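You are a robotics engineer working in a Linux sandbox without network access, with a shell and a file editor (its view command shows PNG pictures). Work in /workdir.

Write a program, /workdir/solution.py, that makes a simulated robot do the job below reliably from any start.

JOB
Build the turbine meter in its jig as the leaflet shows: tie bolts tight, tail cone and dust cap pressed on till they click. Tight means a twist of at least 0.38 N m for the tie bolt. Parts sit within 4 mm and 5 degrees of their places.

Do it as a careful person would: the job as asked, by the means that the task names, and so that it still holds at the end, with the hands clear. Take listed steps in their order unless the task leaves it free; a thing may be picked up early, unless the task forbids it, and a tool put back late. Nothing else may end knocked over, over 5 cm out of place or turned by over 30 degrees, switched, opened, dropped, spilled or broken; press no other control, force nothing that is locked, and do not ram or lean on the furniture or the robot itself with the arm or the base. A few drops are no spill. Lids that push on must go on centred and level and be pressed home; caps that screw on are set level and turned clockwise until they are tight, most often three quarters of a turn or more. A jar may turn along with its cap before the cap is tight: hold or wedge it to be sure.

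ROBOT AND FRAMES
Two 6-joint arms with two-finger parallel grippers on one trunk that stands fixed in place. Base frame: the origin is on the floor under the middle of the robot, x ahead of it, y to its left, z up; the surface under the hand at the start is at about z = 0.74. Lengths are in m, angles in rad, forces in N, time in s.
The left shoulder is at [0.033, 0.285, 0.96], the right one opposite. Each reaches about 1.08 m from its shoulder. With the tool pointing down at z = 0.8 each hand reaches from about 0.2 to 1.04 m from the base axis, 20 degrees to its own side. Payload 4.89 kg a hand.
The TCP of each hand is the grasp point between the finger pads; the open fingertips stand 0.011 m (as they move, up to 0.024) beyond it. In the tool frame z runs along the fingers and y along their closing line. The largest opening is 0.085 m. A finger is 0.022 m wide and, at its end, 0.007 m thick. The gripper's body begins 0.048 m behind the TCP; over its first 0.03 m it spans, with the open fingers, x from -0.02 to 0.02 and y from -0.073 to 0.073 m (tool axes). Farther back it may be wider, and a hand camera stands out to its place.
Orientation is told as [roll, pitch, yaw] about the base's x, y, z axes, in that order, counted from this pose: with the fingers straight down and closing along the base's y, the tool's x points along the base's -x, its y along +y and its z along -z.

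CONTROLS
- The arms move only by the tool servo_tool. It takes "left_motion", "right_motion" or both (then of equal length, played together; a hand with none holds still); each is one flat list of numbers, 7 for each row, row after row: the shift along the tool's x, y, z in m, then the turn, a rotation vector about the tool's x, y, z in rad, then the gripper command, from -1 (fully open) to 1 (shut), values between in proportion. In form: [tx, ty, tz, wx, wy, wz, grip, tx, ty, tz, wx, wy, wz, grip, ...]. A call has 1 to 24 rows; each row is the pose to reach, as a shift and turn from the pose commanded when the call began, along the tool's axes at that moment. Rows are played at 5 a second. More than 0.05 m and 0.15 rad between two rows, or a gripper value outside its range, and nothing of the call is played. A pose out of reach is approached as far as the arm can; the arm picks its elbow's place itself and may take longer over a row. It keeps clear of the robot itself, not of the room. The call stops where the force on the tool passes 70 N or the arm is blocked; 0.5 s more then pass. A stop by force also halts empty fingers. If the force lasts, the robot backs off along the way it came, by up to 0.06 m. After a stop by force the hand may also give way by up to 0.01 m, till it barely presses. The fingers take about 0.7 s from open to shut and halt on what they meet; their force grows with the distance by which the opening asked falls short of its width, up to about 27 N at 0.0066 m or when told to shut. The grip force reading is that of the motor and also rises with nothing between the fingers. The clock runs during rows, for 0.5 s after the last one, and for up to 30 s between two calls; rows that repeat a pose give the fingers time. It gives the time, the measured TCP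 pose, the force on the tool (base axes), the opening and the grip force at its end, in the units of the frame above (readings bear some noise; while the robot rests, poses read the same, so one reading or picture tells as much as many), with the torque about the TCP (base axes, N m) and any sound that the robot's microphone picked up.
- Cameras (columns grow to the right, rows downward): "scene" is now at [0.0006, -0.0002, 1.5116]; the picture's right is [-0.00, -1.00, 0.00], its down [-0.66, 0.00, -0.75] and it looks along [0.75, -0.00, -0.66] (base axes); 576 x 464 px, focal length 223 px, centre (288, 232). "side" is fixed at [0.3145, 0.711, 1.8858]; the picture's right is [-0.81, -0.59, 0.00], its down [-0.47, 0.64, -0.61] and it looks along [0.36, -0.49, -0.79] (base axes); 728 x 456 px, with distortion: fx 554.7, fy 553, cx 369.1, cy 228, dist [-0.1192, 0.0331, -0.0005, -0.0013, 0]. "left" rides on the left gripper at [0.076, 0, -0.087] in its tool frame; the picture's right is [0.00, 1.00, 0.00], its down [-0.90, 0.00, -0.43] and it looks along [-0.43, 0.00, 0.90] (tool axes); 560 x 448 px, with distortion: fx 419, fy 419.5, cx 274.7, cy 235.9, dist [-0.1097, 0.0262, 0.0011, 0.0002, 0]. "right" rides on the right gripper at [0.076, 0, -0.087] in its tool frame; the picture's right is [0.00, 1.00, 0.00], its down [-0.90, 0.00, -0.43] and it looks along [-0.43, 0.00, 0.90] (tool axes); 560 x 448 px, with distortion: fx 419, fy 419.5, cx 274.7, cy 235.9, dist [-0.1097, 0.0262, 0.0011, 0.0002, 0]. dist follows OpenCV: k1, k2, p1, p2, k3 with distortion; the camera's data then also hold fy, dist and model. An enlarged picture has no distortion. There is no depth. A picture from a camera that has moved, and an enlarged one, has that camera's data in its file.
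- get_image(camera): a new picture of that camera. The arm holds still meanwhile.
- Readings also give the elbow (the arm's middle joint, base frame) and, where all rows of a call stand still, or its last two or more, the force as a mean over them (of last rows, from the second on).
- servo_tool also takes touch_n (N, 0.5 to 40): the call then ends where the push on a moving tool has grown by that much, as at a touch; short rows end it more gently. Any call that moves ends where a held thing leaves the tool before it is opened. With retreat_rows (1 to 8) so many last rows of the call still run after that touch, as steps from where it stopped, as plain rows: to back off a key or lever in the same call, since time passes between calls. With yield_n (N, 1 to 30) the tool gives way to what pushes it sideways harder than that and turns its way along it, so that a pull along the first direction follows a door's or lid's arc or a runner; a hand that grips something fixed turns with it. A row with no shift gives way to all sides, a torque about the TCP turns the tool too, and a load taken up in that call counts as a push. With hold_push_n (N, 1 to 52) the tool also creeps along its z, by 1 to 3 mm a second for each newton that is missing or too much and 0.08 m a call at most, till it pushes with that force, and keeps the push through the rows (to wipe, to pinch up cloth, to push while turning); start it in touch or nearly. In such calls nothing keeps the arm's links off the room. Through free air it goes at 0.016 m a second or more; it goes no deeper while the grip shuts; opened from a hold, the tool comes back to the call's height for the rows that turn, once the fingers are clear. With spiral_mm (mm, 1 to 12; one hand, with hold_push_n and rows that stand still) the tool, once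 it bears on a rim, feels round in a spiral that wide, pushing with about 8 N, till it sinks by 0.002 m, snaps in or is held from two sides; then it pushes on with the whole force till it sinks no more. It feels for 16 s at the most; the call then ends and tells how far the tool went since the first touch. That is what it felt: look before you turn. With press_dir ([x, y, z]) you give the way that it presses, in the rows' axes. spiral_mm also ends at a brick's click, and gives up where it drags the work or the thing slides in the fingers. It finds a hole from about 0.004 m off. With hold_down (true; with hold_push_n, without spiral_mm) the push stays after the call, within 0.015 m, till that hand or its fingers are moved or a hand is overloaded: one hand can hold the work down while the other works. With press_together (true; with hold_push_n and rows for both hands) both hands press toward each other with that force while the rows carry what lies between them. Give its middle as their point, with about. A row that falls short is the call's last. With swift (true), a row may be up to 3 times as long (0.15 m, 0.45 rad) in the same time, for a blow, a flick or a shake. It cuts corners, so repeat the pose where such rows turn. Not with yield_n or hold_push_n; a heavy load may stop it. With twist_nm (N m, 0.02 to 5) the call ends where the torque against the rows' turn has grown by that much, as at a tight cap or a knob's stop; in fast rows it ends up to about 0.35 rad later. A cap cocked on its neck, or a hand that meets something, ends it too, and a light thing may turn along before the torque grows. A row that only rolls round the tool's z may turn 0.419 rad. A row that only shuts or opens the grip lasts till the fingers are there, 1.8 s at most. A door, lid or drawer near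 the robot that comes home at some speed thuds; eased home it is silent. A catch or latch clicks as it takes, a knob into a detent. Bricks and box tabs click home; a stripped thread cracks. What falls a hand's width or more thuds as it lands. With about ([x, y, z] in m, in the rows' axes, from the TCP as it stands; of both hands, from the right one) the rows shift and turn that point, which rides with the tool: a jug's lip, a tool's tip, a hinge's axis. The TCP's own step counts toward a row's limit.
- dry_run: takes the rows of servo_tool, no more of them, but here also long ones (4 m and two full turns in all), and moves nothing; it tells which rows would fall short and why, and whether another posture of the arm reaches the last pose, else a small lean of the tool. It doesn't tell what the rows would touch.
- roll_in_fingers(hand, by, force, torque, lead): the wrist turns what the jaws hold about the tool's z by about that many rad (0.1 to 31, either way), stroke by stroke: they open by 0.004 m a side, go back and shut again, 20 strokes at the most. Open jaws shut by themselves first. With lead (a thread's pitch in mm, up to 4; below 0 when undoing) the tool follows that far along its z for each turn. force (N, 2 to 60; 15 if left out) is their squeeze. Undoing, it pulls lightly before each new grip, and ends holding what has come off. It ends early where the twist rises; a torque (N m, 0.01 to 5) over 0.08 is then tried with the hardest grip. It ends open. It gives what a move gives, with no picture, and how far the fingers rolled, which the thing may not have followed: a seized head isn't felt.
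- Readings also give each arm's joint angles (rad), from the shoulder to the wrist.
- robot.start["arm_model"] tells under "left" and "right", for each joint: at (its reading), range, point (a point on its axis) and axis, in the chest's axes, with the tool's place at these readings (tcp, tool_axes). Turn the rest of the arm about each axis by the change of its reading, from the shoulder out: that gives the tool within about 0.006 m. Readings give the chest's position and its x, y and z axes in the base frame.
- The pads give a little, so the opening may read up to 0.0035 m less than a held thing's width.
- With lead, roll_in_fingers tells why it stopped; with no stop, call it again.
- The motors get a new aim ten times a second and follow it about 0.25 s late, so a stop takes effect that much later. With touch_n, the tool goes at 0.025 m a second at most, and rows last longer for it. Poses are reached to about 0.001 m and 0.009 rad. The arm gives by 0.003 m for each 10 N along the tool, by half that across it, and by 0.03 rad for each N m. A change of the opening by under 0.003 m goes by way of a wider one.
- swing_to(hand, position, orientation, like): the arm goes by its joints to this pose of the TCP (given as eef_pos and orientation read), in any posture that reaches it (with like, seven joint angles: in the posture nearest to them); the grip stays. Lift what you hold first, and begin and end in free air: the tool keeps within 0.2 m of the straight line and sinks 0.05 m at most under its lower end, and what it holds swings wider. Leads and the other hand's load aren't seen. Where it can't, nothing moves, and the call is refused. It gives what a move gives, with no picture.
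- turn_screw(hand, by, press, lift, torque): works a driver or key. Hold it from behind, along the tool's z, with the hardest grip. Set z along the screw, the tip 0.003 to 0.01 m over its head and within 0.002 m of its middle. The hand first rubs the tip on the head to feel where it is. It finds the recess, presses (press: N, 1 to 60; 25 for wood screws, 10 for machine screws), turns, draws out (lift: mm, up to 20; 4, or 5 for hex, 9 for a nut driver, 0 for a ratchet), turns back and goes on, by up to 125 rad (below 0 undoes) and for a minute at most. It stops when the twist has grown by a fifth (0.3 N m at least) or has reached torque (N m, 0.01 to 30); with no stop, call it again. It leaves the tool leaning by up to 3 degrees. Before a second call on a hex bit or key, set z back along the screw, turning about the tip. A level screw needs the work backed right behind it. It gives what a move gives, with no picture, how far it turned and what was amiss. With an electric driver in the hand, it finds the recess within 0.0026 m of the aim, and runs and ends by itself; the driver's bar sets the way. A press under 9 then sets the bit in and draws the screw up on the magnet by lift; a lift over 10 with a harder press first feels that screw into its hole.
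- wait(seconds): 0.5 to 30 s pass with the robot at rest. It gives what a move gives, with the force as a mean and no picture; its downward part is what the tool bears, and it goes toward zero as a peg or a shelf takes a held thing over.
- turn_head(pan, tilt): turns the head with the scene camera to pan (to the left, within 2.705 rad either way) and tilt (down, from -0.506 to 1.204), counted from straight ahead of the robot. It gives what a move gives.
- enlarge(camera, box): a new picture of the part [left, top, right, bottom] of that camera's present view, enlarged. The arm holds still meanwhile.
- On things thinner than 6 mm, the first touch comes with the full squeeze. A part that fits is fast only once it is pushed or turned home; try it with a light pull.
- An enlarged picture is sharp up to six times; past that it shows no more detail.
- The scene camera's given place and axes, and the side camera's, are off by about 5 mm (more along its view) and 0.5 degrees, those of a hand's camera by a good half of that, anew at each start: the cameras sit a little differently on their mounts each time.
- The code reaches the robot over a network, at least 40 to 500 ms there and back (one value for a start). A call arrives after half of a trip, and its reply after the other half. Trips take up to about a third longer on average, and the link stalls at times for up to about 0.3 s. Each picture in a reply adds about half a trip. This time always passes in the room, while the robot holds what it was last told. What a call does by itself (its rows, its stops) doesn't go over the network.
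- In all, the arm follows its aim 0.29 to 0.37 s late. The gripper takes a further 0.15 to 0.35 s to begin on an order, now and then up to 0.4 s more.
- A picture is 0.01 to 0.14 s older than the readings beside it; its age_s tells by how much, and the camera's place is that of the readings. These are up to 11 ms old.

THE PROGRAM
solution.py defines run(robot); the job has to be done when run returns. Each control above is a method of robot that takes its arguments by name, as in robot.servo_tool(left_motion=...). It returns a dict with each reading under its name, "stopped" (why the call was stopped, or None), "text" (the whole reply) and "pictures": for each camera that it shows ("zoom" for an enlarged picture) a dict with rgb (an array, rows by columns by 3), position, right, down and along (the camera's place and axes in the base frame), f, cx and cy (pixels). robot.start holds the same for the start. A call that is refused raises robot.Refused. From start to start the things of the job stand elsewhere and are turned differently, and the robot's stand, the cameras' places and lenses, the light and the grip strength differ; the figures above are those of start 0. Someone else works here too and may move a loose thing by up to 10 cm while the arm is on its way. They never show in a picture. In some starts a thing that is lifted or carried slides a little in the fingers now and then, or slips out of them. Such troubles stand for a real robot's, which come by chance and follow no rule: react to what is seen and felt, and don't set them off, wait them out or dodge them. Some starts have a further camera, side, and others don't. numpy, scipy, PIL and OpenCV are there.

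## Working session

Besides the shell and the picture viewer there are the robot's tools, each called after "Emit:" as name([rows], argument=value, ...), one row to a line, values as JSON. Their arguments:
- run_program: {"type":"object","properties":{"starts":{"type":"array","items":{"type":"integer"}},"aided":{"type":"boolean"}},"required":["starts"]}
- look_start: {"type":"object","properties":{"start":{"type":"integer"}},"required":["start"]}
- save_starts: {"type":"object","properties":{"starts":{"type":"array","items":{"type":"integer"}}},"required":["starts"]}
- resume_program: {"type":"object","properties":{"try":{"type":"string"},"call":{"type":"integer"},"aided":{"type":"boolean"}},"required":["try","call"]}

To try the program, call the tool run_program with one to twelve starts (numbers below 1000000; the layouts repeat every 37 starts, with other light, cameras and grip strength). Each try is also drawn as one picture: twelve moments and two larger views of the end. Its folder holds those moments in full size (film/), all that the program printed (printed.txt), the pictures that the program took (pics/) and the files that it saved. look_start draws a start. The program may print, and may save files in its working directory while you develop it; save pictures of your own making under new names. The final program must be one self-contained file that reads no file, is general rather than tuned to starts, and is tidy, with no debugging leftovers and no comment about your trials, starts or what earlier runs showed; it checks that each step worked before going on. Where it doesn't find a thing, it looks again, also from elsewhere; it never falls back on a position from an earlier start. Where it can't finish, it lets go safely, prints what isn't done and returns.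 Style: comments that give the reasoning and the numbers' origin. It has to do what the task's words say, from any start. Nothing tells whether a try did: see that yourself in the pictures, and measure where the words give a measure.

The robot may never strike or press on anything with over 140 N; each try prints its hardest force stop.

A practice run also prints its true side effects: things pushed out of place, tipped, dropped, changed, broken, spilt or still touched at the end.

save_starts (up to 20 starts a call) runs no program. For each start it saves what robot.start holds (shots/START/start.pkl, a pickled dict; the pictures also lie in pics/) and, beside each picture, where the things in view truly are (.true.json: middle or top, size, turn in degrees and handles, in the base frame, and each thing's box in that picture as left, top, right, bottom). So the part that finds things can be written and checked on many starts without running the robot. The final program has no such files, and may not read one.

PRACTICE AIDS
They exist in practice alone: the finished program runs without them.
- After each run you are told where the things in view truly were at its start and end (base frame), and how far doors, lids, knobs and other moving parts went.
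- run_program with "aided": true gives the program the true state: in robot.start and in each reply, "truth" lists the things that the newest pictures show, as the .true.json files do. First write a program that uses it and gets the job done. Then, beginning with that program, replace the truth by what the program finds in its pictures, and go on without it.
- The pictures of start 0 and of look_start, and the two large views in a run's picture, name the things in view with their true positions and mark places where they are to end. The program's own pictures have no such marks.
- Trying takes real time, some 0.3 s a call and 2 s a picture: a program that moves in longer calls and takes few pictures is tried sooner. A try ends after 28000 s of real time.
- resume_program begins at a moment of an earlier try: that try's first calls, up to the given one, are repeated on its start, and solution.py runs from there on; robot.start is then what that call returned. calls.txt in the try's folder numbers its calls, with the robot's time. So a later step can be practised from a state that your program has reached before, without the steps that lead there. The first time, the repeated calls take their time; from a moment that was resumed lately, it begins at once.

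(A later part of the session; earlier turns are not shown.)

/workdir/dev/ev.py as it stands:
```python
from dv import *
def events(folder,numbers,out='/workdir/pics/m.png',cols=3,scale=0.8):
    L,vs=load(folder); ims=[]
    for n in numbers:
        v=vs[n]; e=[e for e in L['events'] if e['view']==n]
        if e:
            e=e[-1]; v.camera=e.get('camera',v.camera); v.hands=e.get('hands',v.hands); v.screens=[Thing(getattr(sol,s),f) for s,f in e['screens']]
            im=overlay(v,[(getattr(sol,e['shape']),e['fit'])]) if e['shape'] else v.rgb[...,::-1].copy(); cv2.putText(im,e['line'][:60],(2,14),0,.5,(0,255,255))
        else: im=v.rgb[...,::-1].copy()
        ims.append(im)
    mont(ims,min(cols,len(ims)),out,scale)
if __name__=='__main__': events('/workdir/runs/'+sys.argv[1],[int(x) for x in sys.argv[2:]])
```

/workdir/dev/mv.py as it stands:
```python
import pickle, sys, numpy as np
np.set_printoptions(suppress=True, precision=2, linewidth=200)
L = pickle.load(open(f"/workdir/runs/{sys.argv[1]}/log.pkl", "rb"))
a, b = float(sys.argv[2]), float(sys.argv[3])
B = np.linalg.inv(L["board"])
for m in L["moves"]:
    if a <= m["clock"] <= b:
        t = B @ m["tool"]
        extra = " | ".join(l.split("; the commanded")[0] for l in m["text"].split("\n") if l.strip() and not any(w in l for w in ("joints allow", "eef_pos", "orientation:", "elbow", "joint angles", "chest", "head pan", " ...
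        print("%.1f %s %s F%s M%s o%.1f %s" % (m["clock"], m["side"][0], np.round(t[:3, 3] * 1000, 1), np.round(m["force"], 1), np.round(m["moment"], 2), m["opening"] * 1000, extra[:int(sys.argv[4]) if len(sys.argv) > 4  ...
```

```bash
cd /workdir && cat src/e_parts.py
```

```text
def headroom(tool, opening):
    """How far the hand may sink from this pose (board frame).

    The fingertips keep 1.2 mm over the board or the bench, the rest of the hand 8 mm.
    """
    tips = [(x * MM, side * (opening / 2 + y * MM), tip_reach(opening) - back * MM)
            for x in (-11, 0, 11) for y, back in ((0, 0), (7, 0), (14, 6)) for side in (-1, 1)]
    tips = carry(tool, tips)
    floor = -BOARD_THICKNESS * (np.linalg.norm(off_board(tips), axis=1) > 1.5 * MM)
    body = (hand_boxes(opening)[4:] * tool[2, :3]).min(1).sum(1).min() + tool[2, 3]
    return min((tips[:, 2] - floor).min() - 1.2 * MM, body - 8 * MM)


# --------------------------------------------------------------------------
# The parts
# --------------------------------------------------------------------------

class Thing:
    """A shape and its pose in the room; None while that isn't known."""

    def __init__(self, shape, frame=None):
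        self.shape, self.frame = shape, frame

    @property
    def cloud(self):
        return carry(self.frame, self.shape.cloud)

    def middle(self, frame=None):
        return carry(self.frame if frame is None else frame, self.shape.middle)


class Part(Thing):
    """A thing to be picked up.

    tint: its usual colour, as View.tint gives it.
    width: the diameter at which it is gripped; zone: between which heights over its foot it
    has that diameter; tips: how high the fingertips should be (all in mm).
    """

    def __init__(self, name, shape, tint, width, zone, tips):
        super().__init__(shape)
        self.name, self.tint = name, np.array(tint)
        self.width, self.zone, self.tips = width * MM, np.array(zone) * MM, tips * MM
        self.propped = False  # its height and lean are known, whatever it rests on
        self.haunts = []  # the poses to look at first, should it get lost
        self.misses = []  # places where a close look didn't find it

    def grasp(self, yaw, pitch):
        """The tool's pose in the part's frame.

        Tipped pads take it near their leading corner. Fingers that lie square to its axis
        go 6 mm past that, at the zone's middle; from below, they take the zone's other end.
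        """
        axes, over = tool_axes(yaw, pitch), np.clip(abs(pitch) / (60 * DEG) - 1, 0, 1)
        contact = [5 * MM * np.clip(np.sin(2 * pitch) / 0.53, -1, 1), 0,
                   tip_reach(self.width) - 12 * MM * min(over, 1 - over)]
        return pose(UP * (self.tips + over * (self.zone.sum() - 2 * self.tips)) - axes @ contact, axes)

    def bite(self, hold):
        """Over what length the pads bear on the part."""
        heights = np.arange(*self.zone, 0.2 * MM)
        x, _, z = carry(inverse(hold), heights[:, None] * UP).T
        return 0.2 * MM * ((abs(x) < 11 * MM) & (z < tip_reach(self.width))).sum()

    def stances(self):
        """The grasps worth trying as it stands or lies now, each with its cost."""
        if lean_of(self.frame) < 45 * DEG and self.shape is not KEY:
            return [((pitch / 20) ** 2, self.grasp(yaw * DEG, pitch * DEG))
                    for yaw in range(0, 360, 15) for pitch in range(-32, 41, 8)]
        # In a slanting grasp the hand can stand the part up or lay it down. The fingers close
        # along a line that is level both ways: for the key, that of its short arm.
        yaw = np.pi / 2 if self.shape is KEY else np.arctan2(self.frame[2, 1], self.frame[2, 0])
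        flips = range(0, 360, 30 if lean_of(self.frame) > 160 * DEG else 180)
        return [(abs(pitch - 60) / 20 + abs(shift) / 20,
                 shifted(self.grasp(yaw + flip * DEG, sign * pitch * DEG), UP * shift * MM))
                for flip in flips for shift in (0, -4, 2, 4)
                for sign in (-1, 1) for pitch in (38, 45, 50, 55, 60, 90, 120, 135, 145)]

    def laid(self, spot, heading):
        """Its poses lying at the spot, with its top within 40 degrees of this heading."""
        ways = [self.frame]
        if lean_of(self.frame) > 135 * DEG:
            ways = turns(pose(axes=ALONG_X), self.shape.period)
        ways = [about_z(heading + yaw * DEG - np.arctan2(way[1, 2], way[0, 2])) @ way[:3, :3]
                for way in ways for yaw in range(-40, 41, 20)]
        return [pose(spot - axes @ self.shape.middle * [1, 1, 0]
                     - UP * (self.shape.cloud @ axes[2]).min(), axes) for axes in ways]

    def sits(self, seats, slack, frame=None):
        """Whether it is within slack of a seat, and turned from it by 4 degrees for each 3 mm."""
        frame = self.frame if frame is None else frame
        return any(np.linalg.norm(self.middle(frame) - self.middle(seat)) < slack
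                   and (angle_between(frame, seat) if self.shape.period
                        else np.linalg.norm(frame[:3, 2] - seat[:3, 2])) < slack / (43 * MM)
                   for seat in seats)

    def discord(self, view, frame):
        """Zero if the picture has the part's colour at this pose, more as it differs."""
        points = carry(frame, self.shape.body[0].cloud[::3])
        points = points[view.shows(points)]
        if len(points) < 5:
            return 1.0
        tint = np.median(view.tint(view.project(points)[None])[0], 0)
        # Light and camera may halve or double the saturation, and add a cast of about 0.1.
        expected = self.tint * np.clip(tint @ self.tint / (self.tint @ self.tint), 0.55, 2)
        return max(np.linalg.norm(tint - expected) - 0.1 - 0.2 * np.linalg.norm(expected), 0.0)


def scattered_parts():
    """The biggest and most colourful come first: once found, they can't be taken for others."""
    return [Part("outlet flange", FLANGE, (-0.5, 0.33), 40, (12, 35), 17),
            Part("inlet spool", SPOOL, (-0.36, 0.28), 50, (0, 29), 10),
            Part("dust cap", CAP, (0.38, -0.58), 45.8, (0, 13), 2.5),
            Part("rotor", ROTOR, (1.0, -0.05), 30, (0, 13), 2.5),
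            Part("clear housing", HOUSING, (-0.02, -0.01), 50, (10, 49), 28),
            Part("shaft carrier", CARRIER, (-0.01, 0.0), 50, (0, 13.5), 2.5),
            Part("pick-up collar", COLLAR, (0.04, -0.05), 59, (0, 14), 2.5),
            Part("flow straightener", STRAIGHTENER, (0.05, -0.13), 31.6, (0, 29.5), 20),
            Part("bearing", BEARING, (0.1, -0.06), 16, (0, 7.7), 1.5),
            Part("bearing", BEARING, (0.1, -0.06), 16, (0, 7.7), 1.5),
            Part("tail cone", CONE, (0.05, -0.08), 16, (0, 11.5), 2.5)]


def laid_out_parts(board):
    """The parts that begin on the board's fittings."""
    gasket = "gasket", GASKET, (-0.39, -0.37), 50, (0, 4), -1
    bolt = "tie bolt", BOLT, (0.03, -0.03), 13, (130, 138), 131
    key = "hex key", KEY, (0.03, -0.03), 6.8, (0, 82), 61
    parts = []
    for kind, place in ([(gasket, pose(place + UP * GASKET_LEVEL)) for place in PEGS]
                        + [(bolt, pose(place)) for place in SLEEVES] + [(key, KEY_PLACE)]):
        parts.append(Part(*kind))
        parts[-1].frame, parts[-1].propped = board @ place, True
    return parts


# --------------------------------------------------------------------------
# Finding and measuring parts
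# --------------------------------------------------------------------------

def likeliest(view, shape, ways, doubt):
    """Tries each of several poses. Gives the best match and pose."""
    match, frame = best_of(view.slide(shape, way, doubt, whole=False) for way in ways)
    if shape.period and lean_of(frame) < 45 * DEG:
        return best_yaw(view, shape, frame, shape.period)
    return match, frame


def search(part, views, board):
    """Looks all over the field for the part. Gives the merit and pose of the likeliest find."""
    def rated(view, match, frame):
        place = carry(inverse(board), part.middle(frame))
        inside = (place[:2] > FIELD_LOW).all() and (place[:2] < FIELD_HIGH).all()
        misses = sum(apart(frame, miss) < 0.012 for miss in part.misses)
        return inside * match - 3 * part.discord(view, frame) - 0.15 * misses, frame, place, view

    spots = block((*FIELD_LOW / MM + 20, 0), (*FIELD_HIGH / MM - 20, 0), 65)[::2]
    upright = [rated(view, *view.slide(part.shape, board @ pose(spot), 0.035, whole=False))
               for view in views for spot in spots[view.shows(carry(board, spots))]]
    finds = []
    for _, _, place, view in sorted(upright, key=lambda trial: -trial[0]):
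        if len(finds) < 5 and all(np.linalg.norm(place - find[2]) > 0.015 for find in finds):
            ways = [board @ way for way in rests(part.shape, place)]
            finds.append(rated(view, *likeliest(view, part.shape, ways, 0.012)))
    return best_of(finds)[:2]


def strays(views, board):
    """Where the views show what is neither background nor a known thing; the plainest first."""
    cell, rim = 2 * MM, 25 * MM  # the field's rim shows the bench's edge and the leaflet
    xs, ys = (np.arange(low + rim, high - rim, cell) for low, high in zip(FIELD_LOW, FIELD_HIGH))
    plane = carry(board, np.stack([*np.meshgrid(xs, ys), np.zeros((len(ys), len(xs)))], -1))
    cover = np.zeros(plane.shape[:2], np.float32)
    for view in views:
        view.explain(carry(board, MARKINGS))
        # Board and bench are plain, so a median over some 60 mm gives the background.
        image = np.clip(view.image, 0, 255).astype(np.uint8)
        odd = np.linalg.norm(view.image - cv2.medianBlur(image, 101), axis=-1)
        odd = np.clip(odd / 20 - 1, 0, 1) * cv2.erode(view.unexplained, np.ones((7, 7)))
        odd = cv2.remap(odd, view.project(plane).astype(np.float32), None, cv2.INTER_LINEAR)
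        odd *= cv2.erode(view.shows(plane).astype(np.uint8), np.ones((7, 7)))
        cover = np.maximum(cover, cv2.GaussianBlur(odd, (0, 0), 2))
    # Shadows come to 0.35, a thin rod to 0.6.
    count, labels, _, middles = cv2.connectedComponentsWithStats((cover > 0.35).astype(np.uint8))
    order = sorted(range(1, count), key=lambda label: -(cover[labels == label] - 0.35).sum())
    return [carry(board, (*FIELD_LOW + rim + cell * middles[label], 0)) for label in order]


def depth_in(board, cloud):
    """How far the cloud reaches into the board or the bench; below zero if it is clear of them."""
    points = carry(inverse(board), cloud)
    inside = np.minimum(points[:, :2] - BOARD_LOW, BOARD_HIGH - points[:, :2]).min(1)
    return np.maximum(np.minimum(-points[:, 2], inside), -points[:, 2] - BOARD_THICKNESS).max()


def recognise(part, views, guess, doubt, known, board):
    """Finds the part in two views, in any attitude. Gives the merit and the pose.

    known: the things that are near.
    """
    shape = part.shape
    for view, thing in itertools.product(views, known):
        if thing.shape is shape:
            view.explain(thing.cloud)
    grain = np.clip(shape.extent / 25, 0.5 * MM, 1.5 * MM)
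    wide = np.r_[2 * grain, 1.5 * grain, grain, COARSE_TO_FINE]

    def rated(frame, reaches):
        for view in views:
            view.screens = known
        match, frame = refine(views, shape, frame, whole=False, reaches=reaches)
        # An outline that borrows the edges of another thing runs through something.
        cloud = carry(frame, np.vstack([piece.cloud for piece in shape.body]))
        inside = sum(piece.holds(carry(inverse(thing.frame), cloud)).mean()
                     for thing in known for piece in thing.shape.body)
        flaws = (3 * min(part.discord(view, frame) for view in views) + 2 * max(inside - 0.1, 0)
                 + max(depth_in(board, cloud) - 2 * MM, 0) / 0.03)
        for view in views:
            view.screens = []
        return match - flaws, frame

    def tried(point, ways, doubt, grain, count):
        trials = [sighted(views, shape, pose(point - axes @ shape.middle, axes), doubt, grain)
                  for axes in ways]
        trials.sort(key=lambda trial: 3 * part.discord(views[0], trial[1]) - trial[0])
        return [rated(frame, wide) for _, frame in trials[:count]]

    fits = [rated(guess, COARSE_TO_FINE)]
    fits += tried(part.middle(guess), [guess[:3, :3]] + attitudes(shape), doubt, grain, 8)
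    # A second, finer round about the best, with its look-alikes: level, turned over, slid along.
    frame = best_of(fits)[1]
    axes = frame[:3, :3]
    ways = [turn(np.array(step) * DEG) @ axes for step in itertools.product((-8, 0, 8), repeat=3)]
    ways += [swing(axes[:, 2], UP) @ axes] + [axes @ turn(np.pi * each) for each in np.eye(3)]
    fits += tried(part.middle(frame), ways, shape.extent / 2, grain / 2, 5)
    merit, frame = best_of(fits)
    if shape in REVERSIBLE and lean_of(frame) > 90 * DEG:
        frame = frame @ pose(2 * shape.middle, turn([np.pi, 0, 0]))
    for view in views:
        view.screens = known
    if shape.extras:
        frame = best_of(refine(views, shape, best_yaw(view, shape, frame, shape.period)[1])
                        for view in views)[1]
    return merit, frame


def fit_propped(view, shape, known):
    """Measures a part whose height and lean are known."""
    ray = unit(carry(known, shape.middle) - view.eye)
    normal = UP if ray[2] < -0.5 else ray  # a glancing view doesn't tell the distance
    standing = lean_of(known) < 45 * DEG
    span = 24 * DEG if shape.period and standing else 0
    # Seen from above, a standing rod would match anywhere along itself.
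    doubt, lean = (2.5 * MM, 1e-4) if shape in RODS and standing else (7 * MM, 0.03)
    return refine([view], shape, best_yaw(view, shape, known, span, doubt, normal)[1],
                  (2 * MM, 2 * MM, 0.2 * MM, lean, lean, 0.2))


def fit_resting(view, shape, known, board):
    """Measures a part that stands on the board, beside it, or across its edge."""
    ways = [board @ way for way in rests(shape, carry(inverse(board) @ known, shape.middle))]
    trials = [view.slide(shape, way, 0.01, whole=False) for way in [known] + ways]
    slack = (0.01, 0.01, 2 * MM, 0.2, 0.2, 0.2)
    frame = best_of(refine([view], shape, frame, slack, whole=False)
                    for _, frame in sorted(trials, key=lambda trial: -trial[0])[:3])[1]
    match, frame = refine([view], shape, likeliest(view, shape, [frame], 1 * MM)[1], slack)
    middle = carry(frame, shape.middle)
    if lean_of(frame) < 2.5 * DEG:
        frame = nudged(frame, np.r_[0, 0, 0, turn_vector(swing(frame[:3, 2], UP))], middle)
    # One picture tells the distance poorly, but the lowest point rests on something.
    lowest = carry(frame, shape.cloud)[:, 2].min() - board[2, 3]
    error, ray = min(-lowest, -BOARD_THICKNESS - lowest, key=abs), middle - view.eye
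    return match * (abs(error) < 5 * MM), shifted(frame, ray * error / ray[2])


def unspun(shape, frame, like):
    """A round part's turn about its axis is ours to choose: it is taken from like."""
    if shape.period:
        return frame
    return pose(frame[:3, 3], swing(like[:3, 2], frame[:3, 2]) @ like[:3, :3])


def pivoted(view, frame, angle):
    """The pose after a turn between the pads of the hand that took this view."""
    pads = carry(view.tool, (0, 0, tip_reach(view.opening)))
    return nudged(frame, np.r_[0, 0, 0, view.tool[:3, 1] * angle], pads)


def fit_held(view, shape, guess):
    """Measures a part in the fingers. It may have slid down the pads, and turned there."""
    axes, best = view.tool[:3, :3], (0.0, guess)
    for slid, turned in sorted(itertools.product((0, 3, 6, 9), range(-24, 25, 6)),
                               key=lambda each: each[0] + abs(each[1])):
        frame = shifted(pivoted(view, guess, turned * DEG), -UP * slid * MM)
        frame = view.slide(shape, frame, 5 * MM, grain=0.3 * MM, normal=axes[:, 2])[1]
        trial = refine([view], shape, frame, (5 * MM, 5 * MM, 1.5 * MM, 0.02, 0.1, 0.1), axes)
        if trial[0] > best[0] + 0.02:
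            best = trial
        if best[0] > 0.8:
            break
    return best


def find_tip(views, rod, frame):
    """Finds a held rod's lower end in two views, the hand's own first. Gives the match and pose.

    The rod may have turned a little between the pads, and slid up, or down to its zone's end.
    """
    shape, slides = RODS[rod.shape], np.arange(10 * MM, rod.tips - rod.zone[1], -5 * MM)
    match, end = best_of(sighted(views, shape, frame @ pose(UP * slid), 4 * MM, 0.25 * MM)
                         for slid in slides)
    end = refine(views, shape, end, [2 * MM] * 3 + [1e-4] * 3)[1][:3, 3]
    pads = carry(frame, UP * (inverse(frame) @ views[0].tool)[2, 3])
    return match, pose(end, swing(frame[:3, 2], unit(pads - end)) @ frame[:3, :3])


def fit_held_rod(view, side, rod, guess):
    """Like fit_held, for a bolt or the key.

    The hand's own camera lies in the plane of the pads, so how a rod lies in that plane shows
    only in the view from the side. Its place along its axis shows only at its end.
    """
    shape, views, axes = rod.shape, [view, side], view.tool[:3, :3]
    frame = best_of(side.slide(shape, pivoted(view, guess, angle * DEG), 4 * MM, True, 0.3 * MM, axes[:, 1])
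                    for angle in range(-24, 25))[1]
    slack = 3 * MM, 1.5 * MM, 1 * MM, 0.02, 0.1, 0.1
    frame = refine(views, shape, frame, slack, axes, reaches=COARSE_TO_FINE[:3])[1]
    frame = frame @ pose(UP * (inverse(frame) @ guess)[2, 3])
    return refine(views, shape, find_tip(views, rod, frame)[1], slack, axes)
```

```bash
cd /workdir && for s in 0 1 2 3 4 5 6 7 8 9 10 11; do echo "== $s"; awk '/STEP tighten|STEP set a tie/{exit} {print}' runs/017_start$s/notes.txt | grep "TROUBLE\|FAILED\|FORCED\|gone" | cut -c1-110 | head -24; done
```

```text
== 0
  340 TROUBLE the right arm was stopped on its way: stopped in row 10 (right hand): the held thing left the to
  675 TROUBLE the outlet flange slipped out of the fingers
== 1
  383 TROUBLE the rotor slipped out of the fingers
  595 TROUBLE the clear housing slipped out of the fingers
  884 TROUBLE the outlet flange slipped out of the fingers
== 2
== 3
== 4
  252 TROUBLE the shaft carrier is not where it was seen
== 5
  256 TROUBLE the shaft carrier is not where it was seen
  692 FAILED the key can't be stood in a sleeve
== 6
  782 FAILED the key can't be stood in a sleeve
== 7
== 8
  124 FORCED DROP tail cone
  124 TROUBLE the tail cone slipped out of the fingers
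  415 FAILED the tail cone doesn't get to its place
  445 FORCED DROP flow straightener
  445 TROUBLE the flow straightener slipped out of the fingers
  564 FORCED DROP inlet spool
  564 TROUBLE the inlet spool slipped out of the fingers
  654 FORCED DROP bearing
  654 TROUBLE the bearing slipped out of the fingers
  751 FORCED DROP clear housing
  751 TROUBLE the clear housing slipped out of the fingers
  889 FORCED DROP rotor
  889 TROUBLE the rotor slipped out of the fingers
  949 TROUBLE the shaft carrier is not where it was seen
 1098 FORCED DROP shaft carrier
 1098 TROUBLE the shaft carrier slipped out of the fingers
 1272 FORCED DROP outlet flange
 1272 TROUBLE the outlet flange slipped out of the fingers
 1451 FORCED DROP pick-up collar
 1451 TROUBLE the pick-up collar slipped out of the fingers
== 9
  483 TROUBLE the fingers didn't get the tail cone
== 10
  325 TROUBLE the fingers didn't get the bearing
  722 TROUBLE the fingers didn't get the bearing
  748 TROUBLE the fingers didn't get the bearing
  773 TROUBLE the fingers didn't get the bearing
  799 TROUBLE the fingers didn't get the bearing
  823 TROUBLE the fingers didn't get the bearing
  849 TROUBLE the fingers didn't get the bearing
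  875 TROUBLE the fingers didn't get the bearing
  900 TROUBLE the fingers didn't get the bearing
  925 TROUBLE the fingers didn't get the bearing
  950 TROUBLE the fingers didn't get the bearing
  973 TROUBLE the fingers didn't get the bearing
  998 TROUBLE the fingers didn't get the bearing
== 11
```

```bash
cd /workdir && awk '$1>=300 && $1<=352 || $1>=660 && $1<=775' runs/017_start10/notes.txt | cut -c1-150; awk '$1>=462 && $1<=500' runs/017_start9/notes.txt | cut -c1-150;  python3 dev/mv.py 017_start10 712 724 70
```

```text
  302 aim [-0.39 0.21 -0.03] None
  304 push 6 [0.18 -0.32 0.18] [-0.20 1.80 2.70] 
  308 check shaft carrier 0.87 [-0.17 -0.34 0.20] 0.10 0.00 #33
  308 STEP fit the bearing
  308 plan bearing right 30.00 [0.09 0.05] (624.5 -163.7 766.1 l0.0 y15) (784.9 -95.6 852.1 l0.0 y15)
  315 locate bearing 1.00 (624.6 -164.1 740.3 l0.0 y0) 0.03 #34
  321 down [0.68 -0.16 0.52] None
  322 grip 0.10 [0.90 0.50 -0.80] 20.40
  325 TROUBLE the fingers didn't get the bearing
  335 examine bearing 0.26 (612.3 -141.5 757.0 l88.4 y-93) (624.6 -164.1 740.3 l0.0 y0) #35
  335 examine2 bearing #36
  352 examine bearing 0.21 (589.6 -154.5 795.7 l88.6 y-77) (612.3 -141.5 757.0 l88.4 y-93) #37
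  352 examine2 bearing #38
  662 hold bearing 0.95 [-0.37 -0.05 0.31] [-0.05 -0.76 -0.02] #76
  668 aim [0.44 0.49 0.29] None
  676 push 6 [-0.44 0.99 -0.41] [0.30 -0.70 3.70] 
  680 check bearing 0.94 [-0.45 0.77 -0.05] 0.42 -0.00 #77
  680 STEP fit the rotor
  680 plan rotor right 44.00 [0.10 -0.03] (722.6 -265.1 774.4 l0.0 y0) (784.9 -95.6 860.4 l0.0 y15)
  685 locate rotor 1.00 (722.7 -264.9 748.3 l0.0 y-0) 0.00 #78
  692 down [0.08 -0.12 -0.74] None
  693 grip 29.70 [0.10 0.10 0.50] 25.90
  698 hold rotor 0.96 [-1.00 -0.22 0.30] [-0.49 0.86 0.16] #79
  703 aim [0.13 0.35 -0.59] None
  709 push 6 [-0.22 -0.13 -1.08] [0.10 1.00 3.30] 
  714 check rotor 0.93 [0.15 0.22 -0.07] 0.19 -0.00 #80
  714 STEP fit the bearing
  714 plan bearing right 30.00 [0.12 0.51] (799.5 -274.3 774.1 l0.0 y30) (784.9 -95.6 874.1 l0.0 y15)
  718 locate bearing 0.99 (799.0 -274.2 748.3 l0.0 y0) 0.00 #81
  720 down [-1.34 -0.03 46.62] stopped in row 6 (right hand): the force on the tool changed by as much as was asked; the commanded pose now lies on th
  720 grip 30.40 [-0.70 2.20 -0.40] 0.10
  722 TROUBLE the fingers didn't get the bearing
  733 examine bearing 0.94 (798.8 -273.9 748.1 l0.8 y-8) (799.0 -274.2 748.3 l0.0 y0) #82
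  733 examine2 bearing #83
  733 plan bearing right 30.00 [0.12 0.37] (799.2 -273.8 774.0 l0.8 y22) (784.9 -95.6 874.1 l0.0 y15)
  744 locate bearing 0.99 (798.9 -274.1 748.2 l0.2 y-8) 0.00 #84
  746 down [1.07 1.13 52.71] stopped in row 5 (right hand): the force on the tool changed by as much as was asked; the commanded pose now lies on the 
  746 grip 29.60 [-1.20 2.30 -0.80] 0.10
  748 TROUBLE the fingers didn't get the bearing
  758 examine bearing 0.81 (798.8 -274.3 748.2 l2.3 y-8) (798.9 -274.1 748.2 l0.2 y-8) #85
  758 examine2 bearing #86
  758 plan bearing right 30.00 [0.12 0.37] (799.8 -274.2 774.4 l2.3 y22) (784.9 -95.6 874.5 l0.0 y15)
  769 locate bearing 0.99 (799.1 -274.2 748.2 l0.3 y-8) 0.00 #87
  771 down [2.37 0.54 54.10] stopped in row 5 (right hand): the force on the tool changed by as much as was asked; the commanded pose now lies on the 
  771 grip 30.10 [-0.40 1.60 -0.70] 0.10
  773 TROUBLE the fingers didn't get the bearing
  471 locate tail cone 0.97 (999.6 167.0 748.6 l0.0 y0) 0.00 #43
  478 down [-0.27 0.26 0.99] None
  479 grip 0.00 [-0.40 0.00 0.50] 36.50
  483 TROUBLE the fingers didn't get the tail cone
  493 examine tail cone 0.12 (995.1 162.7 755.0 l88.4 y-178) (999.6 167.0 748.6 l0.0 y0) #44
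  493 examine2 tail cone #45
713.5 r [ -2.8  -0.2 149.6] F[ 0.3  0.4 -0.4] M[-0.04 -0.03  0.  ] o38.4 
718.0 r [  13.6 -180.2   90.7] F[-0.1 -0.6 -0.5] M[ 0.03 -0.01  0.01] o30.4 
720.3 r [  12.8 -179.1   72.4] F[-0.7  2.2 -0.4] M[-0.12 -0.09  0.04] o30.4 stopped in row 6 (right hand): the force on the tool changed by as muc
721.3 r [  12.7 -179.2   72.5] F[-1.   2.2  0.5] M[-0.18 -0.09  0.05] o30.4 
722.4 r [  14.2 -179.8   90.9] F[-0.7 -1.1  0. ] M[-0.01 -0.06 -0.02] o30.4 
```

```bash
cd /workdir && awk '$1>=352 && $1<=660' runs/017_start10/notes.txt | grep -v examine2 | cut -c1-130; echo; awk '$1>=100 && $1<=415' runs/017_start8/notes.txt | grep -v examine2 | cut -c1-130
```

```text
  352 examine bearing 0.21 (589.6 -154.5 795.7 l88.6 y-77) (612.3 -141.5 757.0 l88.4 y-93) #37
  376 survey bearing 0.21 (938.2 137.2 748.3 l0.0 y0)
  404 examine bearing 0.41 (827.7 -94.2 750.8 l3.7 y-0) (814.5 -72.8 752.3 l0.0 y0) #47
  433 examine bearing 0.27 (831.4 -97.2 753.3 l67.6 y84) (827.7 -94.2 750.8 l3.7 y-0) #49
  460 examine bearing 0.52 (827.5 -99.8 750.7 l30.1 y-146) (831.4 -97.2 753.3 l67.6 y84) #51
  481 examine bearing 0.07 (796.3 -65.9 787.1 l88.6 y-50) (789.1 -57.3 752.3 l0.0 y0) #53
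  508 examine bearing 0.42 (830.5 -99.1 751.0 l30.9 y-157) (816.1 -115.5 752.3 l0.0 y0) #55
  526 examine bearing 0.37 (833.5 -100.4 754.5 l38.7 y-152) (830.5 -99.1 751.0 l30.9 y-157) #57
  544 examine bearing 0.36 (825.6 -97.8 749.9 l28.9 y156) (833.5 -100.4 754.5 l38.7 y-152) #59
  562 examine bearing 0.38 (763.0 -135.9 750.6 l22.8 y156) (750.9 -113.1 752.3 l0.0 y0) #61
  585 examine bearing 0.53 (759.7 -130.6 749.4 l30.9 y42) (763.0 -135.9 750.6 l22.8 y156) #63
  607 examine bearing 0.32 (757.4 -123.8 751.2 l47.0 y-121) (759.7 -130.6 749.4 l30.9 y42) #65
  635 survey bearing 0.49 (632.9 -108.5 740.3 l0.0 y0)
  635 plan bearing right 30.00 [0.10 -0.03] (632.9 -108.5 766.1 l0.0 y15) (784.9 -95.6 852.1 l0.0 y15)
  650 locate bearing 1.00 (633.2 -108.1 740.3 l0.0 y-0) 0.03 #75
  656 down [-0.13 0.69 -0.78] None
  657 grip 15.90 [0.40 -0.50 -0.30] 26.10

  108 locate tail cone 0.99 (935.5 -29.9 748.7 l0.0 y-0) 0.00 #17
  114 down [-0.66 0.36 0.27] None
  116 grip 15.50 [-0.40 0.30 0.10] 35.50
  124 FORCED DROP tail cone
  124 TROUBLE the tail cone slipped out of the fingers
  143 examine tail cone 0.93 (964.8 63.5 749.5 l0.4 y0) (943.2 76.4 748.7 l0.0 y0) #18
  143 plan tail cone left 30.00 [0.01 -0.03] (962.8 64.0 776.7 l16.4 y-15) (948.1 74.7 775.9 l16.0 y-15)
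  152 locate tail cone 0.96 (964.5 64.0 749.5 l0.7 y0) 0.00 #20
  158 down [0.41 -0.28 -0.26] None
  159 grip 16.10 [-0.30 0.70 -0.60] 35.20
  163 hold tail cone 0.91 [-0.95 -0.20 1.51] [0.10 1.30 -0.66] #21
  168 aim [-0.26 0.28 -0.26] None
  169 push 6 [0.34 0.18 -0.66] [-0.80 0.20 3.10] 
  174 check tail cone 0.99 [-0.72 0.72 -0.13] 0.15 0.00 #22
  174 plan tail cone left 30.00 [0.03 -0.03] (947.3 75.5 776.2 l16.0 y-15) (948.1 74.7 776.2 l16.0 y-15)
  176 locate tail cone 0.97 (949.5 74.8 748.7 l0.3 y-0) 0.00 #23
  181 down [-0.76 -0.23 -0.27] None
  183 grip 16.10 [-0.40 0.30 -0.40] 35.80
  186 hold tail cone 0.91 [-0.93 -0.19 -0.03] [0.01 0.50 -0.10] #24
  192 aim [-0.43 0.40 -0.17] None
  194 push 6 [0.77 0.30 -0.77] [-0.70 -0.30 2.80] 
  198 check tail cone 1.00 [-0.02 0.67 -0.08] 0.18 0.00 #25
  198 plan tail cone left 30.00 [0.03 -0.03] (948.1 75.4 776.2 l16.0 y-15) (948.1 74.7 776.2 l16.0 y-15)
  201 locate tail cone 1.00 (949.9 75.0 748.7 l0.2 y-0) 0.00 #26
  208 down [0.12 -0.70 -0.42] None
  210 grip 16.10 [-0.20 -0.10 -0.10] 36.00
  214 hold tail cone 0.91 [-0.89 -0.22 0.38] [0.08 0.68 -0.66] #27
  219 aim [0.03 0.69 -0.13] None
  221 push 6 [-0.17 -0.31 -0.73] [-1.40 -0.30 3.30] 
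  225 check tail cone 1.00 [-0.56 -0.26 -0.12] 0.17 0.00 #28
  225 plan tail cone left 30.00 [0.03 -0.03] (947.5 74.5 776.2 l16.0 y-15) (948.1 74.7 776.2 l16.0 y-15)
  227 locate tail cone 0.97 (948.9 74.1 748.7 l0.1 y0) 0.00 #29
  233 down [0.07 0.44 0.76] None
  234 grip 16.60 [-0.50 0.70 0.00] 37.00
  238 hold tail cone 0.93 [-0.63 -0.11 0.46] [-0.10 0.20 0.70] #30
  243 aim [0.10 0.44 0.53] None
  244 push 6 [0.36 0.52 -0.16] [-0.50 -0.50 4.10] 
  249 check tail cone 1.00 [0.72 1.52 0.18] 0.19 -0.00 #31
  249 plan tail cone left 30.00 [0.03 -0.04] (949.0 76.2 776.2 l16.0 y-15) (948.1 74.7 776.2 l16.0 y-15)
  251 locate tail cone 1.00 (950.9 75.7 748.7 l0.2 y0) 0.00 #32
  256 down [-0.45 0.33 -0.24] None
  258 grip 16.20 [-0.30 -0.90 0.10] 36.10
  262 hold tail cone 0.93 [-0.72 -0.27 0.77] [0.11 0.39 -0.72] #33
  267 aim [-0.36 0.16 0.17] None
  269 push 6 [0.34 0.36 -0.83] [-0.40 0.40 2.80] 
  273 check tail cone 1.00 [-0.23 1.66 0.03] 0.20 0.00 #34
  273 plan tail cone left 30.00 [0.03 -0.03] (947.9 76.4 776.2 l16.0 y-15) (948.1 74.7 776.2 l16.0 y-15)
  276 locate tail cone 0.99 (949.4 76.0 748.7 l0.2 y0) 0.00 #35
  283 down [0.24 0.42 -0.95] None
  284 grip 16.20 [-0.20 -0.30 0.20] 35.50
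  288 hold tail cone 0.91 [-0.62 -0.30 0.29] [0.31 0.54 -2.42] #36
  294 aim [0.54 -0.53 -0.19] None
  296 push 6 [0.40 -0.42 -0.49] [0.70 0.20 3.00] 
  300 check tail cone 1.00 [0.75 -0.07 -0.12] 0.14 -0.00 #37
  300 plan tail cone left 30.00 [0.03 -0.03] (948.8 74.7 776.2 l16.0 y-15) (948.1 74.7 776.2 l16.0 y-15)
  302 locate tail cone 1.00 (950.6 74.3 748.7 l0.2 y-0) 0.00 #38
  308 down [0.21 0.09 -1.03] None
  309 grip 16.10 [-0.40 0.70 0.60] 35.80
  313 hold tail cone 0.91 [-0.76 -0.15 0.61] [0.04 1.21 -0.44] #39
  316 aim [-0.02 -0.38 -0.04] None
  318 push 6 [0.03 -0.32 -0.53] [-0.30 0.20 3.00] 
  322 check tail cone 1.00 [-0.73 -0.23 -0.27] 0.13 -0.00 #40
  322 plan tail cone left 30.00 [0.03 -0.03] (947.2 74.6 776.2 l16.0 y-15) (948.1 74.7 776.2 l16.0 y-15)
  324 locate tail cone 1.00 (949.3 74.1 748.7 l0.1 y0) 0.00 #41
  330 down [0.54 -0.20 0.36] None
  331 grip 16.10 [0.20 -0.50 0.50] 35.20
  335 hold tail cone 0.91 [-0.75 -0.16 0.33] [-0.11 0.46 0.65] #42
  339 aim [0.02 0.30 0.60] None
  340 push 6 [0.82 0.52 -0.79] [0.30 -0.80 3.30] 
  345 check tail cone 0.99 [0.81 1.77 0.02] 0.16 0.00 #43
  345 plan tail cone left 30.00 [0.03 -0.04] (949.0 76.5 776.2 l16.0 y-15) (948.1 74.7 776.2 l16.0 y-15)
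  348 locate tail cone 1.00 (950.9 76.1 748.7 l0.1 y-0) 0.00 #44
  354 down [-0.79 0.08 -0.34] None
  355 grip 16.00 [-0.40 -0.50 1.20] 35.70
  359 hold tail cone 0.87 [-0.62 -0.19 -0.05] [0.05 0.39 -0.42] #45
  362 aim [-0.06 -0.01 -0.27] None
  364 push 6 [0.04 -0.11 -0.27] [-1.70 -0.10 5.20] 
  368 check tail cone 1.00 [-0.35 -1.07 -0.01] 0.18 0.00 #46
  368 plan tail cone left 30.00 [0.03 -0.03] (947.8 73.7 776.2 l16.0 y-15) (948.1 74.7 776.2 l16.0 y-15)
  370 locate tail cone 1.00 (949.6 73.1 748.7 l0.4 y-0) 0.00 #47
  376 down [0.56 -0.26 -0.37] None
  378 grip 16.00 [0.40 -0.30 -1.00] 36.20
  381 hold tail cone 0.96 [-0.62 -0.11 0.54] [-0.34 0.40 2.47] #48
  385 aim [-0.10 0.30 -0.01] None
  386 push 6 [-0.20 0.60 -0.51] [-0.30 -0.80 1.10] stopped in row 4 (left hand): the force on the tool changed by as much as was a
  391 check tail cone 1.00 [-0.83 0.77 -0.21] 0.20 -0.00 #49
  391 plan tail cone left 30.00 [0.03 -0.03] (947.2 75.6 776.2 l16.0 y-15) (948.1 74.7 776.2 l16.0 y-15)
  393 locate tail cone 1.00 (949.2 74.8 748.7 l0.1 y0) 0.00 #50
  399 down [0.19 0.21 -0.22] None
  400 grip 16.10 [-0.30 -0.30 -0.40] 35.50
  404 hold tail cone 0.89 [-0.14 -0.17 -0.03] [0.04 0.22 -0.31] #51
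  408 aim [0.03 -0.40 0.25] None
  410 push 6 [-0.45 -0.51 -0.15] [0.30 -1.00 2.90] 
  415 check tail cone 1.00 [-0.53 -0.32 0.04] 0.20 -0.00 #52
  415 FAILED the tail cone doesn't get to its place
  415 STEP flow straightener
  415 plan flow straightener right 45.60 [0.07 0.03] (907.5 -78.2 792.6 l16.0 y15) (948.3 -64.6 792.6 l16.0 y15)
```

```bash
cd /workdir/dev && python3 -c "
from ev import *
events('/workdir/runs/017_start10',list(range(39,47)),cols=4,scale=0.6)"; cat /workdir/src/c_vision.py | sed -n 1,140p
```

```text
# --------------------------------------------------------------------------
# Fitting shapes to pictures
# --------------------------------------------------------------------------

class View:
    """An undistorted picture with its camera's pose (x right, y down, z ahead)."""
    DIRECTIONS = 12  # edges are sorted by direction in steps of 15 degrees

    def __init__(self, picture, camera=None, tool=None, opening=None):
        self.rgb, self.f = picture["rgb"], picture["f"]
        self.centre = np.array([picture["cx"], picture["cy"]]) - 0.5
        if "dist" in picture:
            lens = np.diag([self.f, picture.get("fy", self.f), 1.0])
            ideal = np.diag([self.f, self.f, 1.0])
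            lens[:2, 2] = ideal[:2, 2] = self.centre
            self.rgb = cv2.undistort(self.rgb, lens, np.array(picture["dist"]), None, ideal)
        self.camera = given_camera(picture) if camera is None else camera
        self.tool, self.opening = tool, opening
        self.hands = [] if tool is None else [(tool, finger_boxes(opening))]
        self.image = cv2.GaussianBlur(self.rgb.astype(np.float32), (0, 0), 0.8)
        # A root evens out contrast, so that black parts show their edges too.
        self.image = 16 * np.sqrt(self.image + 4)
        self.size = np.array(self.rgb.shape[1::-1])
        self.screens = []  # things that may hide what is fitted
        self.unexplained = np.ones(self.rgb.shape[:2], np.float32)
        self._maps = {}

    @property
    def eye(self):
        return self.camera[:3, 3]

    def project(self, points):
        local = (np.asarray(points) - self.eye) @ self.camera[:3, :3]
        return self.f * local[..., :2] / np.maximum(local[..., 2:], 1e-3) + self.centre

    def rays(self, pixels):
        flat = (np.asarray(pixels, float) - self.centre) / self.f
        return np.concatenate([flat, np.ones_like(flat[..., :1])], -1) @ self.camera[:3, :3].T

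    def on_plane(self, pixels, point, normal):
        rays = self.rays(pixels)
        return self.eye + rays * ((point - self.eye) @ normal) / (rays @ normal)[..., None]

    def scale(self, point):
        """Pixels to the metre at this point."""
        return self.f / max((point - self.eye) @ self.camera[:3, 2], 0.02)

    def shows(self, points, border=4):
        """Whether points lie in the picture and not behind a hand."""
        pixels = self.project(points)
        inside = ((pixels > border) & (pixels < self.size - 1 - border)).all(-1)
        for tool, boxes in self.hands:
            eye = carry(inverse(tool), self.eye)
            ray = carry(inverse(tool), points) - eye + 1e-9
            for low, high in boxes:
                enter, leave = (low - 0.5 * MM - eye) / ray, (high + 0.5 * MM - eye) / ray
                first = np.minimum(enter, leave).max(-1)
                inside &= (first > np.maximum(enter, leave).min(-1)) | (first > 1)
        return inside

    def outline(self, shape, frame, whole=True, border=4):
        """The shape's visible edge points: in the room, as pixels, and their normals there."""
        points, tangents = shape.edges(carry(inverse(frame), self.eye), whole)
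        points, tangents = carry(frame, points), tangents @ frame[:3, :3].T
        seen = self.shows(points, border)
        for screen in self.screens:
            local = inverse(screen.frame)
            seen &= ~screen.shape.hides(carry(local, points), carry(local, self.eye))
        points, pixels = points[seen], self.project(points[seen])
        along = unit(self.project(points + 0.1 * MM * tangents[seen]) - pixels)
        return points, pixels, along[:, ::-1] * [1, -1]

    def nearest_edges(self, pixels, normals, reach):
        """How far along each normal the likeliest edge lies, and whether there is one."""
        steps = np.arange(-np.ceil(reach) - 1.5, np.ceil(reach) + 1.6, 0.5)
        lines = []
        for aside in (-1.5, 0, 1.5):
            spots = (pixels + aside * normals[:, ::-1] * [1, -1])[:, None]
            spots = (spots + steps[:, None] * normals[:, None]).astype(np.float32)
            lines.append(cv2.remap(self.image, spots, None, cv2.INTER_LINEAR,
                                   borderMode=cv2.BORDER_REPLICATE))
        mean = sum(lines) / 3
        across = np.linalg.norm(mean[:, 2:] - mean[:, :-2], axis=-1)
        along = np.linalg.norm(lines[2] - lines[0], axis=-1)[:, 2:-2] / 3
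        before, here, after, steps = across[:, :-2], across[:, 1:-1], across[:, 2:], steps[2:-2]
        # An edge is a peak above the grain that runs within 25 degrees of the model's.
        peak = (here >= before) & (here > after) & (here > 2) & (along < 0.47 * here)
        merit = peak * np.sqrt(here) * np.exp(-(steps / reach) ** 2 * 1.5)
        best = np.arange(len(pixels)), merit.argmax(1)
        bend = np.minimum(before[best] - 2 * here[best] + after[best], -1e-6)
        offsets = steps[best[1]] + np.clip(0.25 * (before[best] - after[best]) / bend, -0.5, 0.5)
        return offsets, merit[best] > 0

    def tint(self, pixels):
        """The logarithms of red and of blue against green; shade leaves them alone."""
        colours = np.log(cv2.remap(self.rgb, pixels.astype(np.float32), None, cv2.INTER_LINEAR) + 8.0)
        return colours[..., [0, 2]] - colours[..., [1]]

    def explain(self, cloud):
        """Takes the edges of a known thing out of later searches."""
        pixels = np.round(self.project(cloud[self.shows(cloud)])).astype(int)
        if len(pixels):
            dots = np.ones_like(self.unexplained)
            dots[pixels[:, 1], pixels[:, 0]] = 0
            width = 1 + 2 * int(3 * MM * self.scale(cloud.mean(0)))
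            self.unexplained *= cv2.erode(dots, np.ones((width, width)))
            self._maps = {}

    def edge_maps(self, shrink):
        """For each direction, how much each pixel of the shrunk picture is an edge of it."""
        if shrink not in self._maps:
            small, wanted = (cv2.resize(each, None, fx=1 / shrink, fy=1 / shrink,
                                        interpolation=cv2.INTER_AREA)
                             for each in (self.image, self.unexplained))
            dx, dy = (cv2.Sobel(small, -1, *order) / 8 for order in ((1, 0), (0, 1)))
            xx, xy, yy = (dx * dx).sum(-1), (dx * dy).sum(-1), (dy * dy).sum(-1)
            power = xx + yy + 1e-6
            # Shading makes a broad slope; an edge stands out from the slope round it.
            ridge = np.maximum(np.sqrt(power) - 0.85 * cv2.blur(np.sqrt(power), (5, 5)), 0)
            strength = wanted * ridge ** 2 / (ridge ** 2 + 0.8)
            maps = []
            for angle in np.arange(self.DIRECTIONS) * np.pi / self.DIRECTIONS:
                c, s = np.cos(angle), np.sin(angle)
                share = (c * c * xx + 2 * c * s * xy + s * s * yy) / power
                maps.append(cv2.GaussianBlur((strength * share ** 6).astype(np.float32),
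                                             (0, 0), 0.8))
            self._maps[shrink] = maps
        return self._maps[shrink]

    def slide(self, shape, frame, doubt, whole=True, grain=0.6 * MM, normal=UP):
        """Slides the shape by up to doubt in the plane of normal. Gives the best match and pose."""
        middle = carry(frame, shape.middle)
        shrink = max(1, int(round(grain * self.scale(middle))))
        maps = self.edge_maps(shrink)
        # What lies outside the picture counts as not matched, or any scrap would do.
        _, pixels, normals = self.outline(shape, frame, whole, border=-np.inf)
        if len(pixels) < 12:
            return 0.0, frame
        every = 1 + len(pixels) // 250
```

View /workdir/pics/m.png

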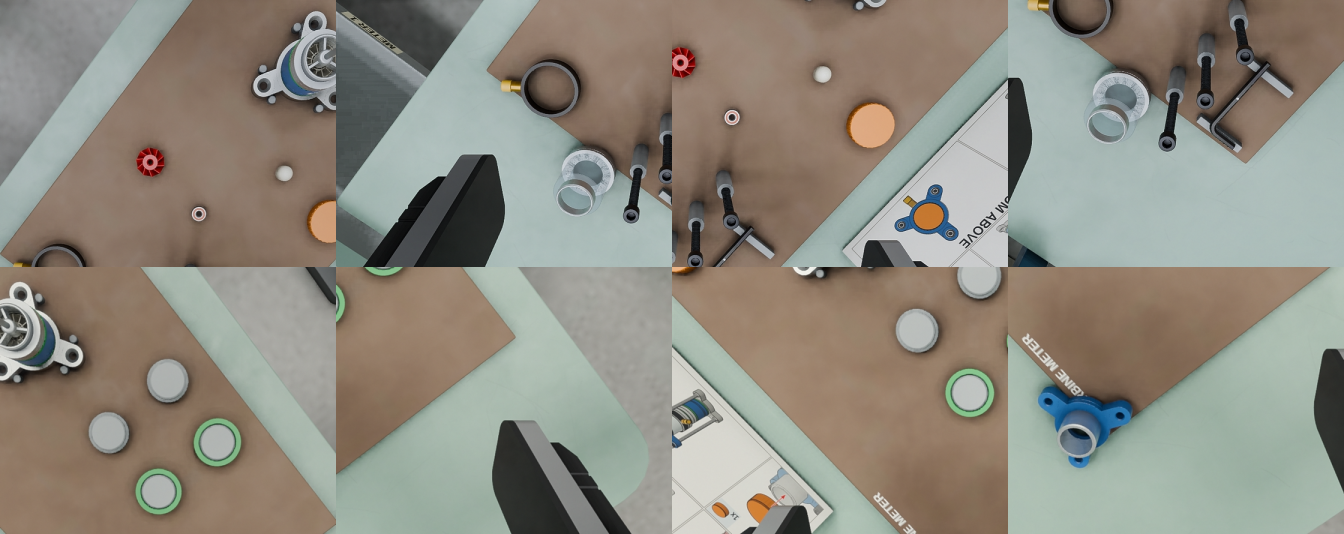

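```bash
cd /workdir && grep -h -B2 -A7 "carrier is not where" runs/017_start{4,5,8}/notes.txt | grep -v examine2 | cut -c1-130; grep -h "locate" runs/017_start*/notes.txt | awk '{n=NF; d=$(n-1); if (d>0.04) print}' | cut -c1-100
```

```text
  248 plan shaft carrier left 64.00 [0.05 -0.08] (912.5 124.3 771.4 l8.0 y-15) (834.6 5.1 823.4 l8.0 y-15)
  252 locate shaft carrier 0.00 (915.1 125.7 747.7 l0.0 y-0) 0.24 #29
  252 TROUBLE the shaft carrier is not where it was seen
  272 survey shaft carrier 0.55 (907.2 202.1 747.7 l0.0 y-0)
  272 plan shaft carrier left 64.00 [0.04 0.10] (907.2 202.1 771.3 l0.0 y-0) (835.0 5.0 823.3 l0.0 y-15)
  288 locate shaft carrier 0.79 (906.3 202.9 747.7 l0.0 y-0) 0.00 #38
  294 down [-0.51 -0.36 -0.48] None
  296 grip 48.50 [-0.70 0.20 -1.10] 43.20
  301 hold shaft carrier 0.78 [-0.04 0.25 -0.34] [0.09 0.03 -0.01] #39
  315 aim [0.00 0.30 -0.46] None
--
  248 plan shaft carrier left 64.00 [0.06 0.08] (923.0 386.5 769.0 l12.3 y15) (835.0 4.9 824.2 l0.0 y-15)
  256 locate shaft carrier 0.05 (911.5 389.4 744.4 l10.1 y-1) 0.04 #29
  256 TROUBLE the shaft carrier is not where it was seen
  277 survey shaft carrier 0.50 (987.7 428.9 740.0 l0.0 y0)
  277 plan shaft carrier left 64.00 [0.03 -0.16] (987.3 428.9 763.8 l8.0 y0) (834.7 5.0 823.8 l8.0 y-15)
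  295 locate shaft carrier 0.84 (987.5 428.5 740.0 l0.0 y0) 0.00 #38
  302 down [-0.46 0.08 0.34] None
  304 grip 49.30 [0.20 0.00 0.10] 23.90
  311 hold shaft carrier 0.80 [-0.04 -0.31 -0.50] [-0.11 -0.02 0.39] #39
  324 aim [-0.02 0.23 -0.70] None
--
  938 plan shaft carrier left 64.00 [0.08 -0.36] (703.2 347.6 770.0 l12.3 y-15) (790.0 305.0 773.2 l0.0 y0)
  949 locate shaft carrier 0.53 (708.5 346.8 744.5 l8.7 y0) 0.00 #96
  949 TROUBLE the shaft carrier is not where it was seen
  967 survey shaft carrier 0.26 (705.6 346.0 744.7 l9.2 y-0)
  984 examine shaft carrier 0.59 (708.8 347.0 747.6 l16.2 y-127) (722.8 340.8 731.7 l0.0 y0) #105
 1020 examine shaft carrier 0.74 (708.7 347.0 747.7 l16.0 y-120) (708.8 347.0 747.6 l16.2 y-127) #107
 1053 examine shaft carrier 0.68 (708.8 346.9 747.7 l16.3 y-120) (708.7 347.0 747.7 l16.0 y-120) #109
 2633 locate dust cap 0.87 (868.9 -210.5 747.9 l0.4 y87) 0.20 #215
  110 locate gasket 0.96 (755.1 123.0 756.9 l0.2 y-0) 0.07 #17
  252 locate shaft carrier 0.00 (915.1 125.7 747.7 l0.0 y-0) 0.24 #29
 2408 locate dust cap 0.90 (926.3 -174.3 747.7 l0.0 y-0) 0.32 #228
 1959 locate dust cap 0.88 (819.6 -170.8 761.8 l0.4 y180) 0.42 #148
 1999 locate dust cap 0.90 (819.8 -170.8 748.1 l0.2 y8) 0.19 #153
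 2054 locate dust cap 0.89 (819.6 -170.7 748.4 l0.2 y8) 0.23 #160
 2134 locate dust cap 0.89 (819.8 -170.9 761.5 l0.4 y180) 0.33 #167
```

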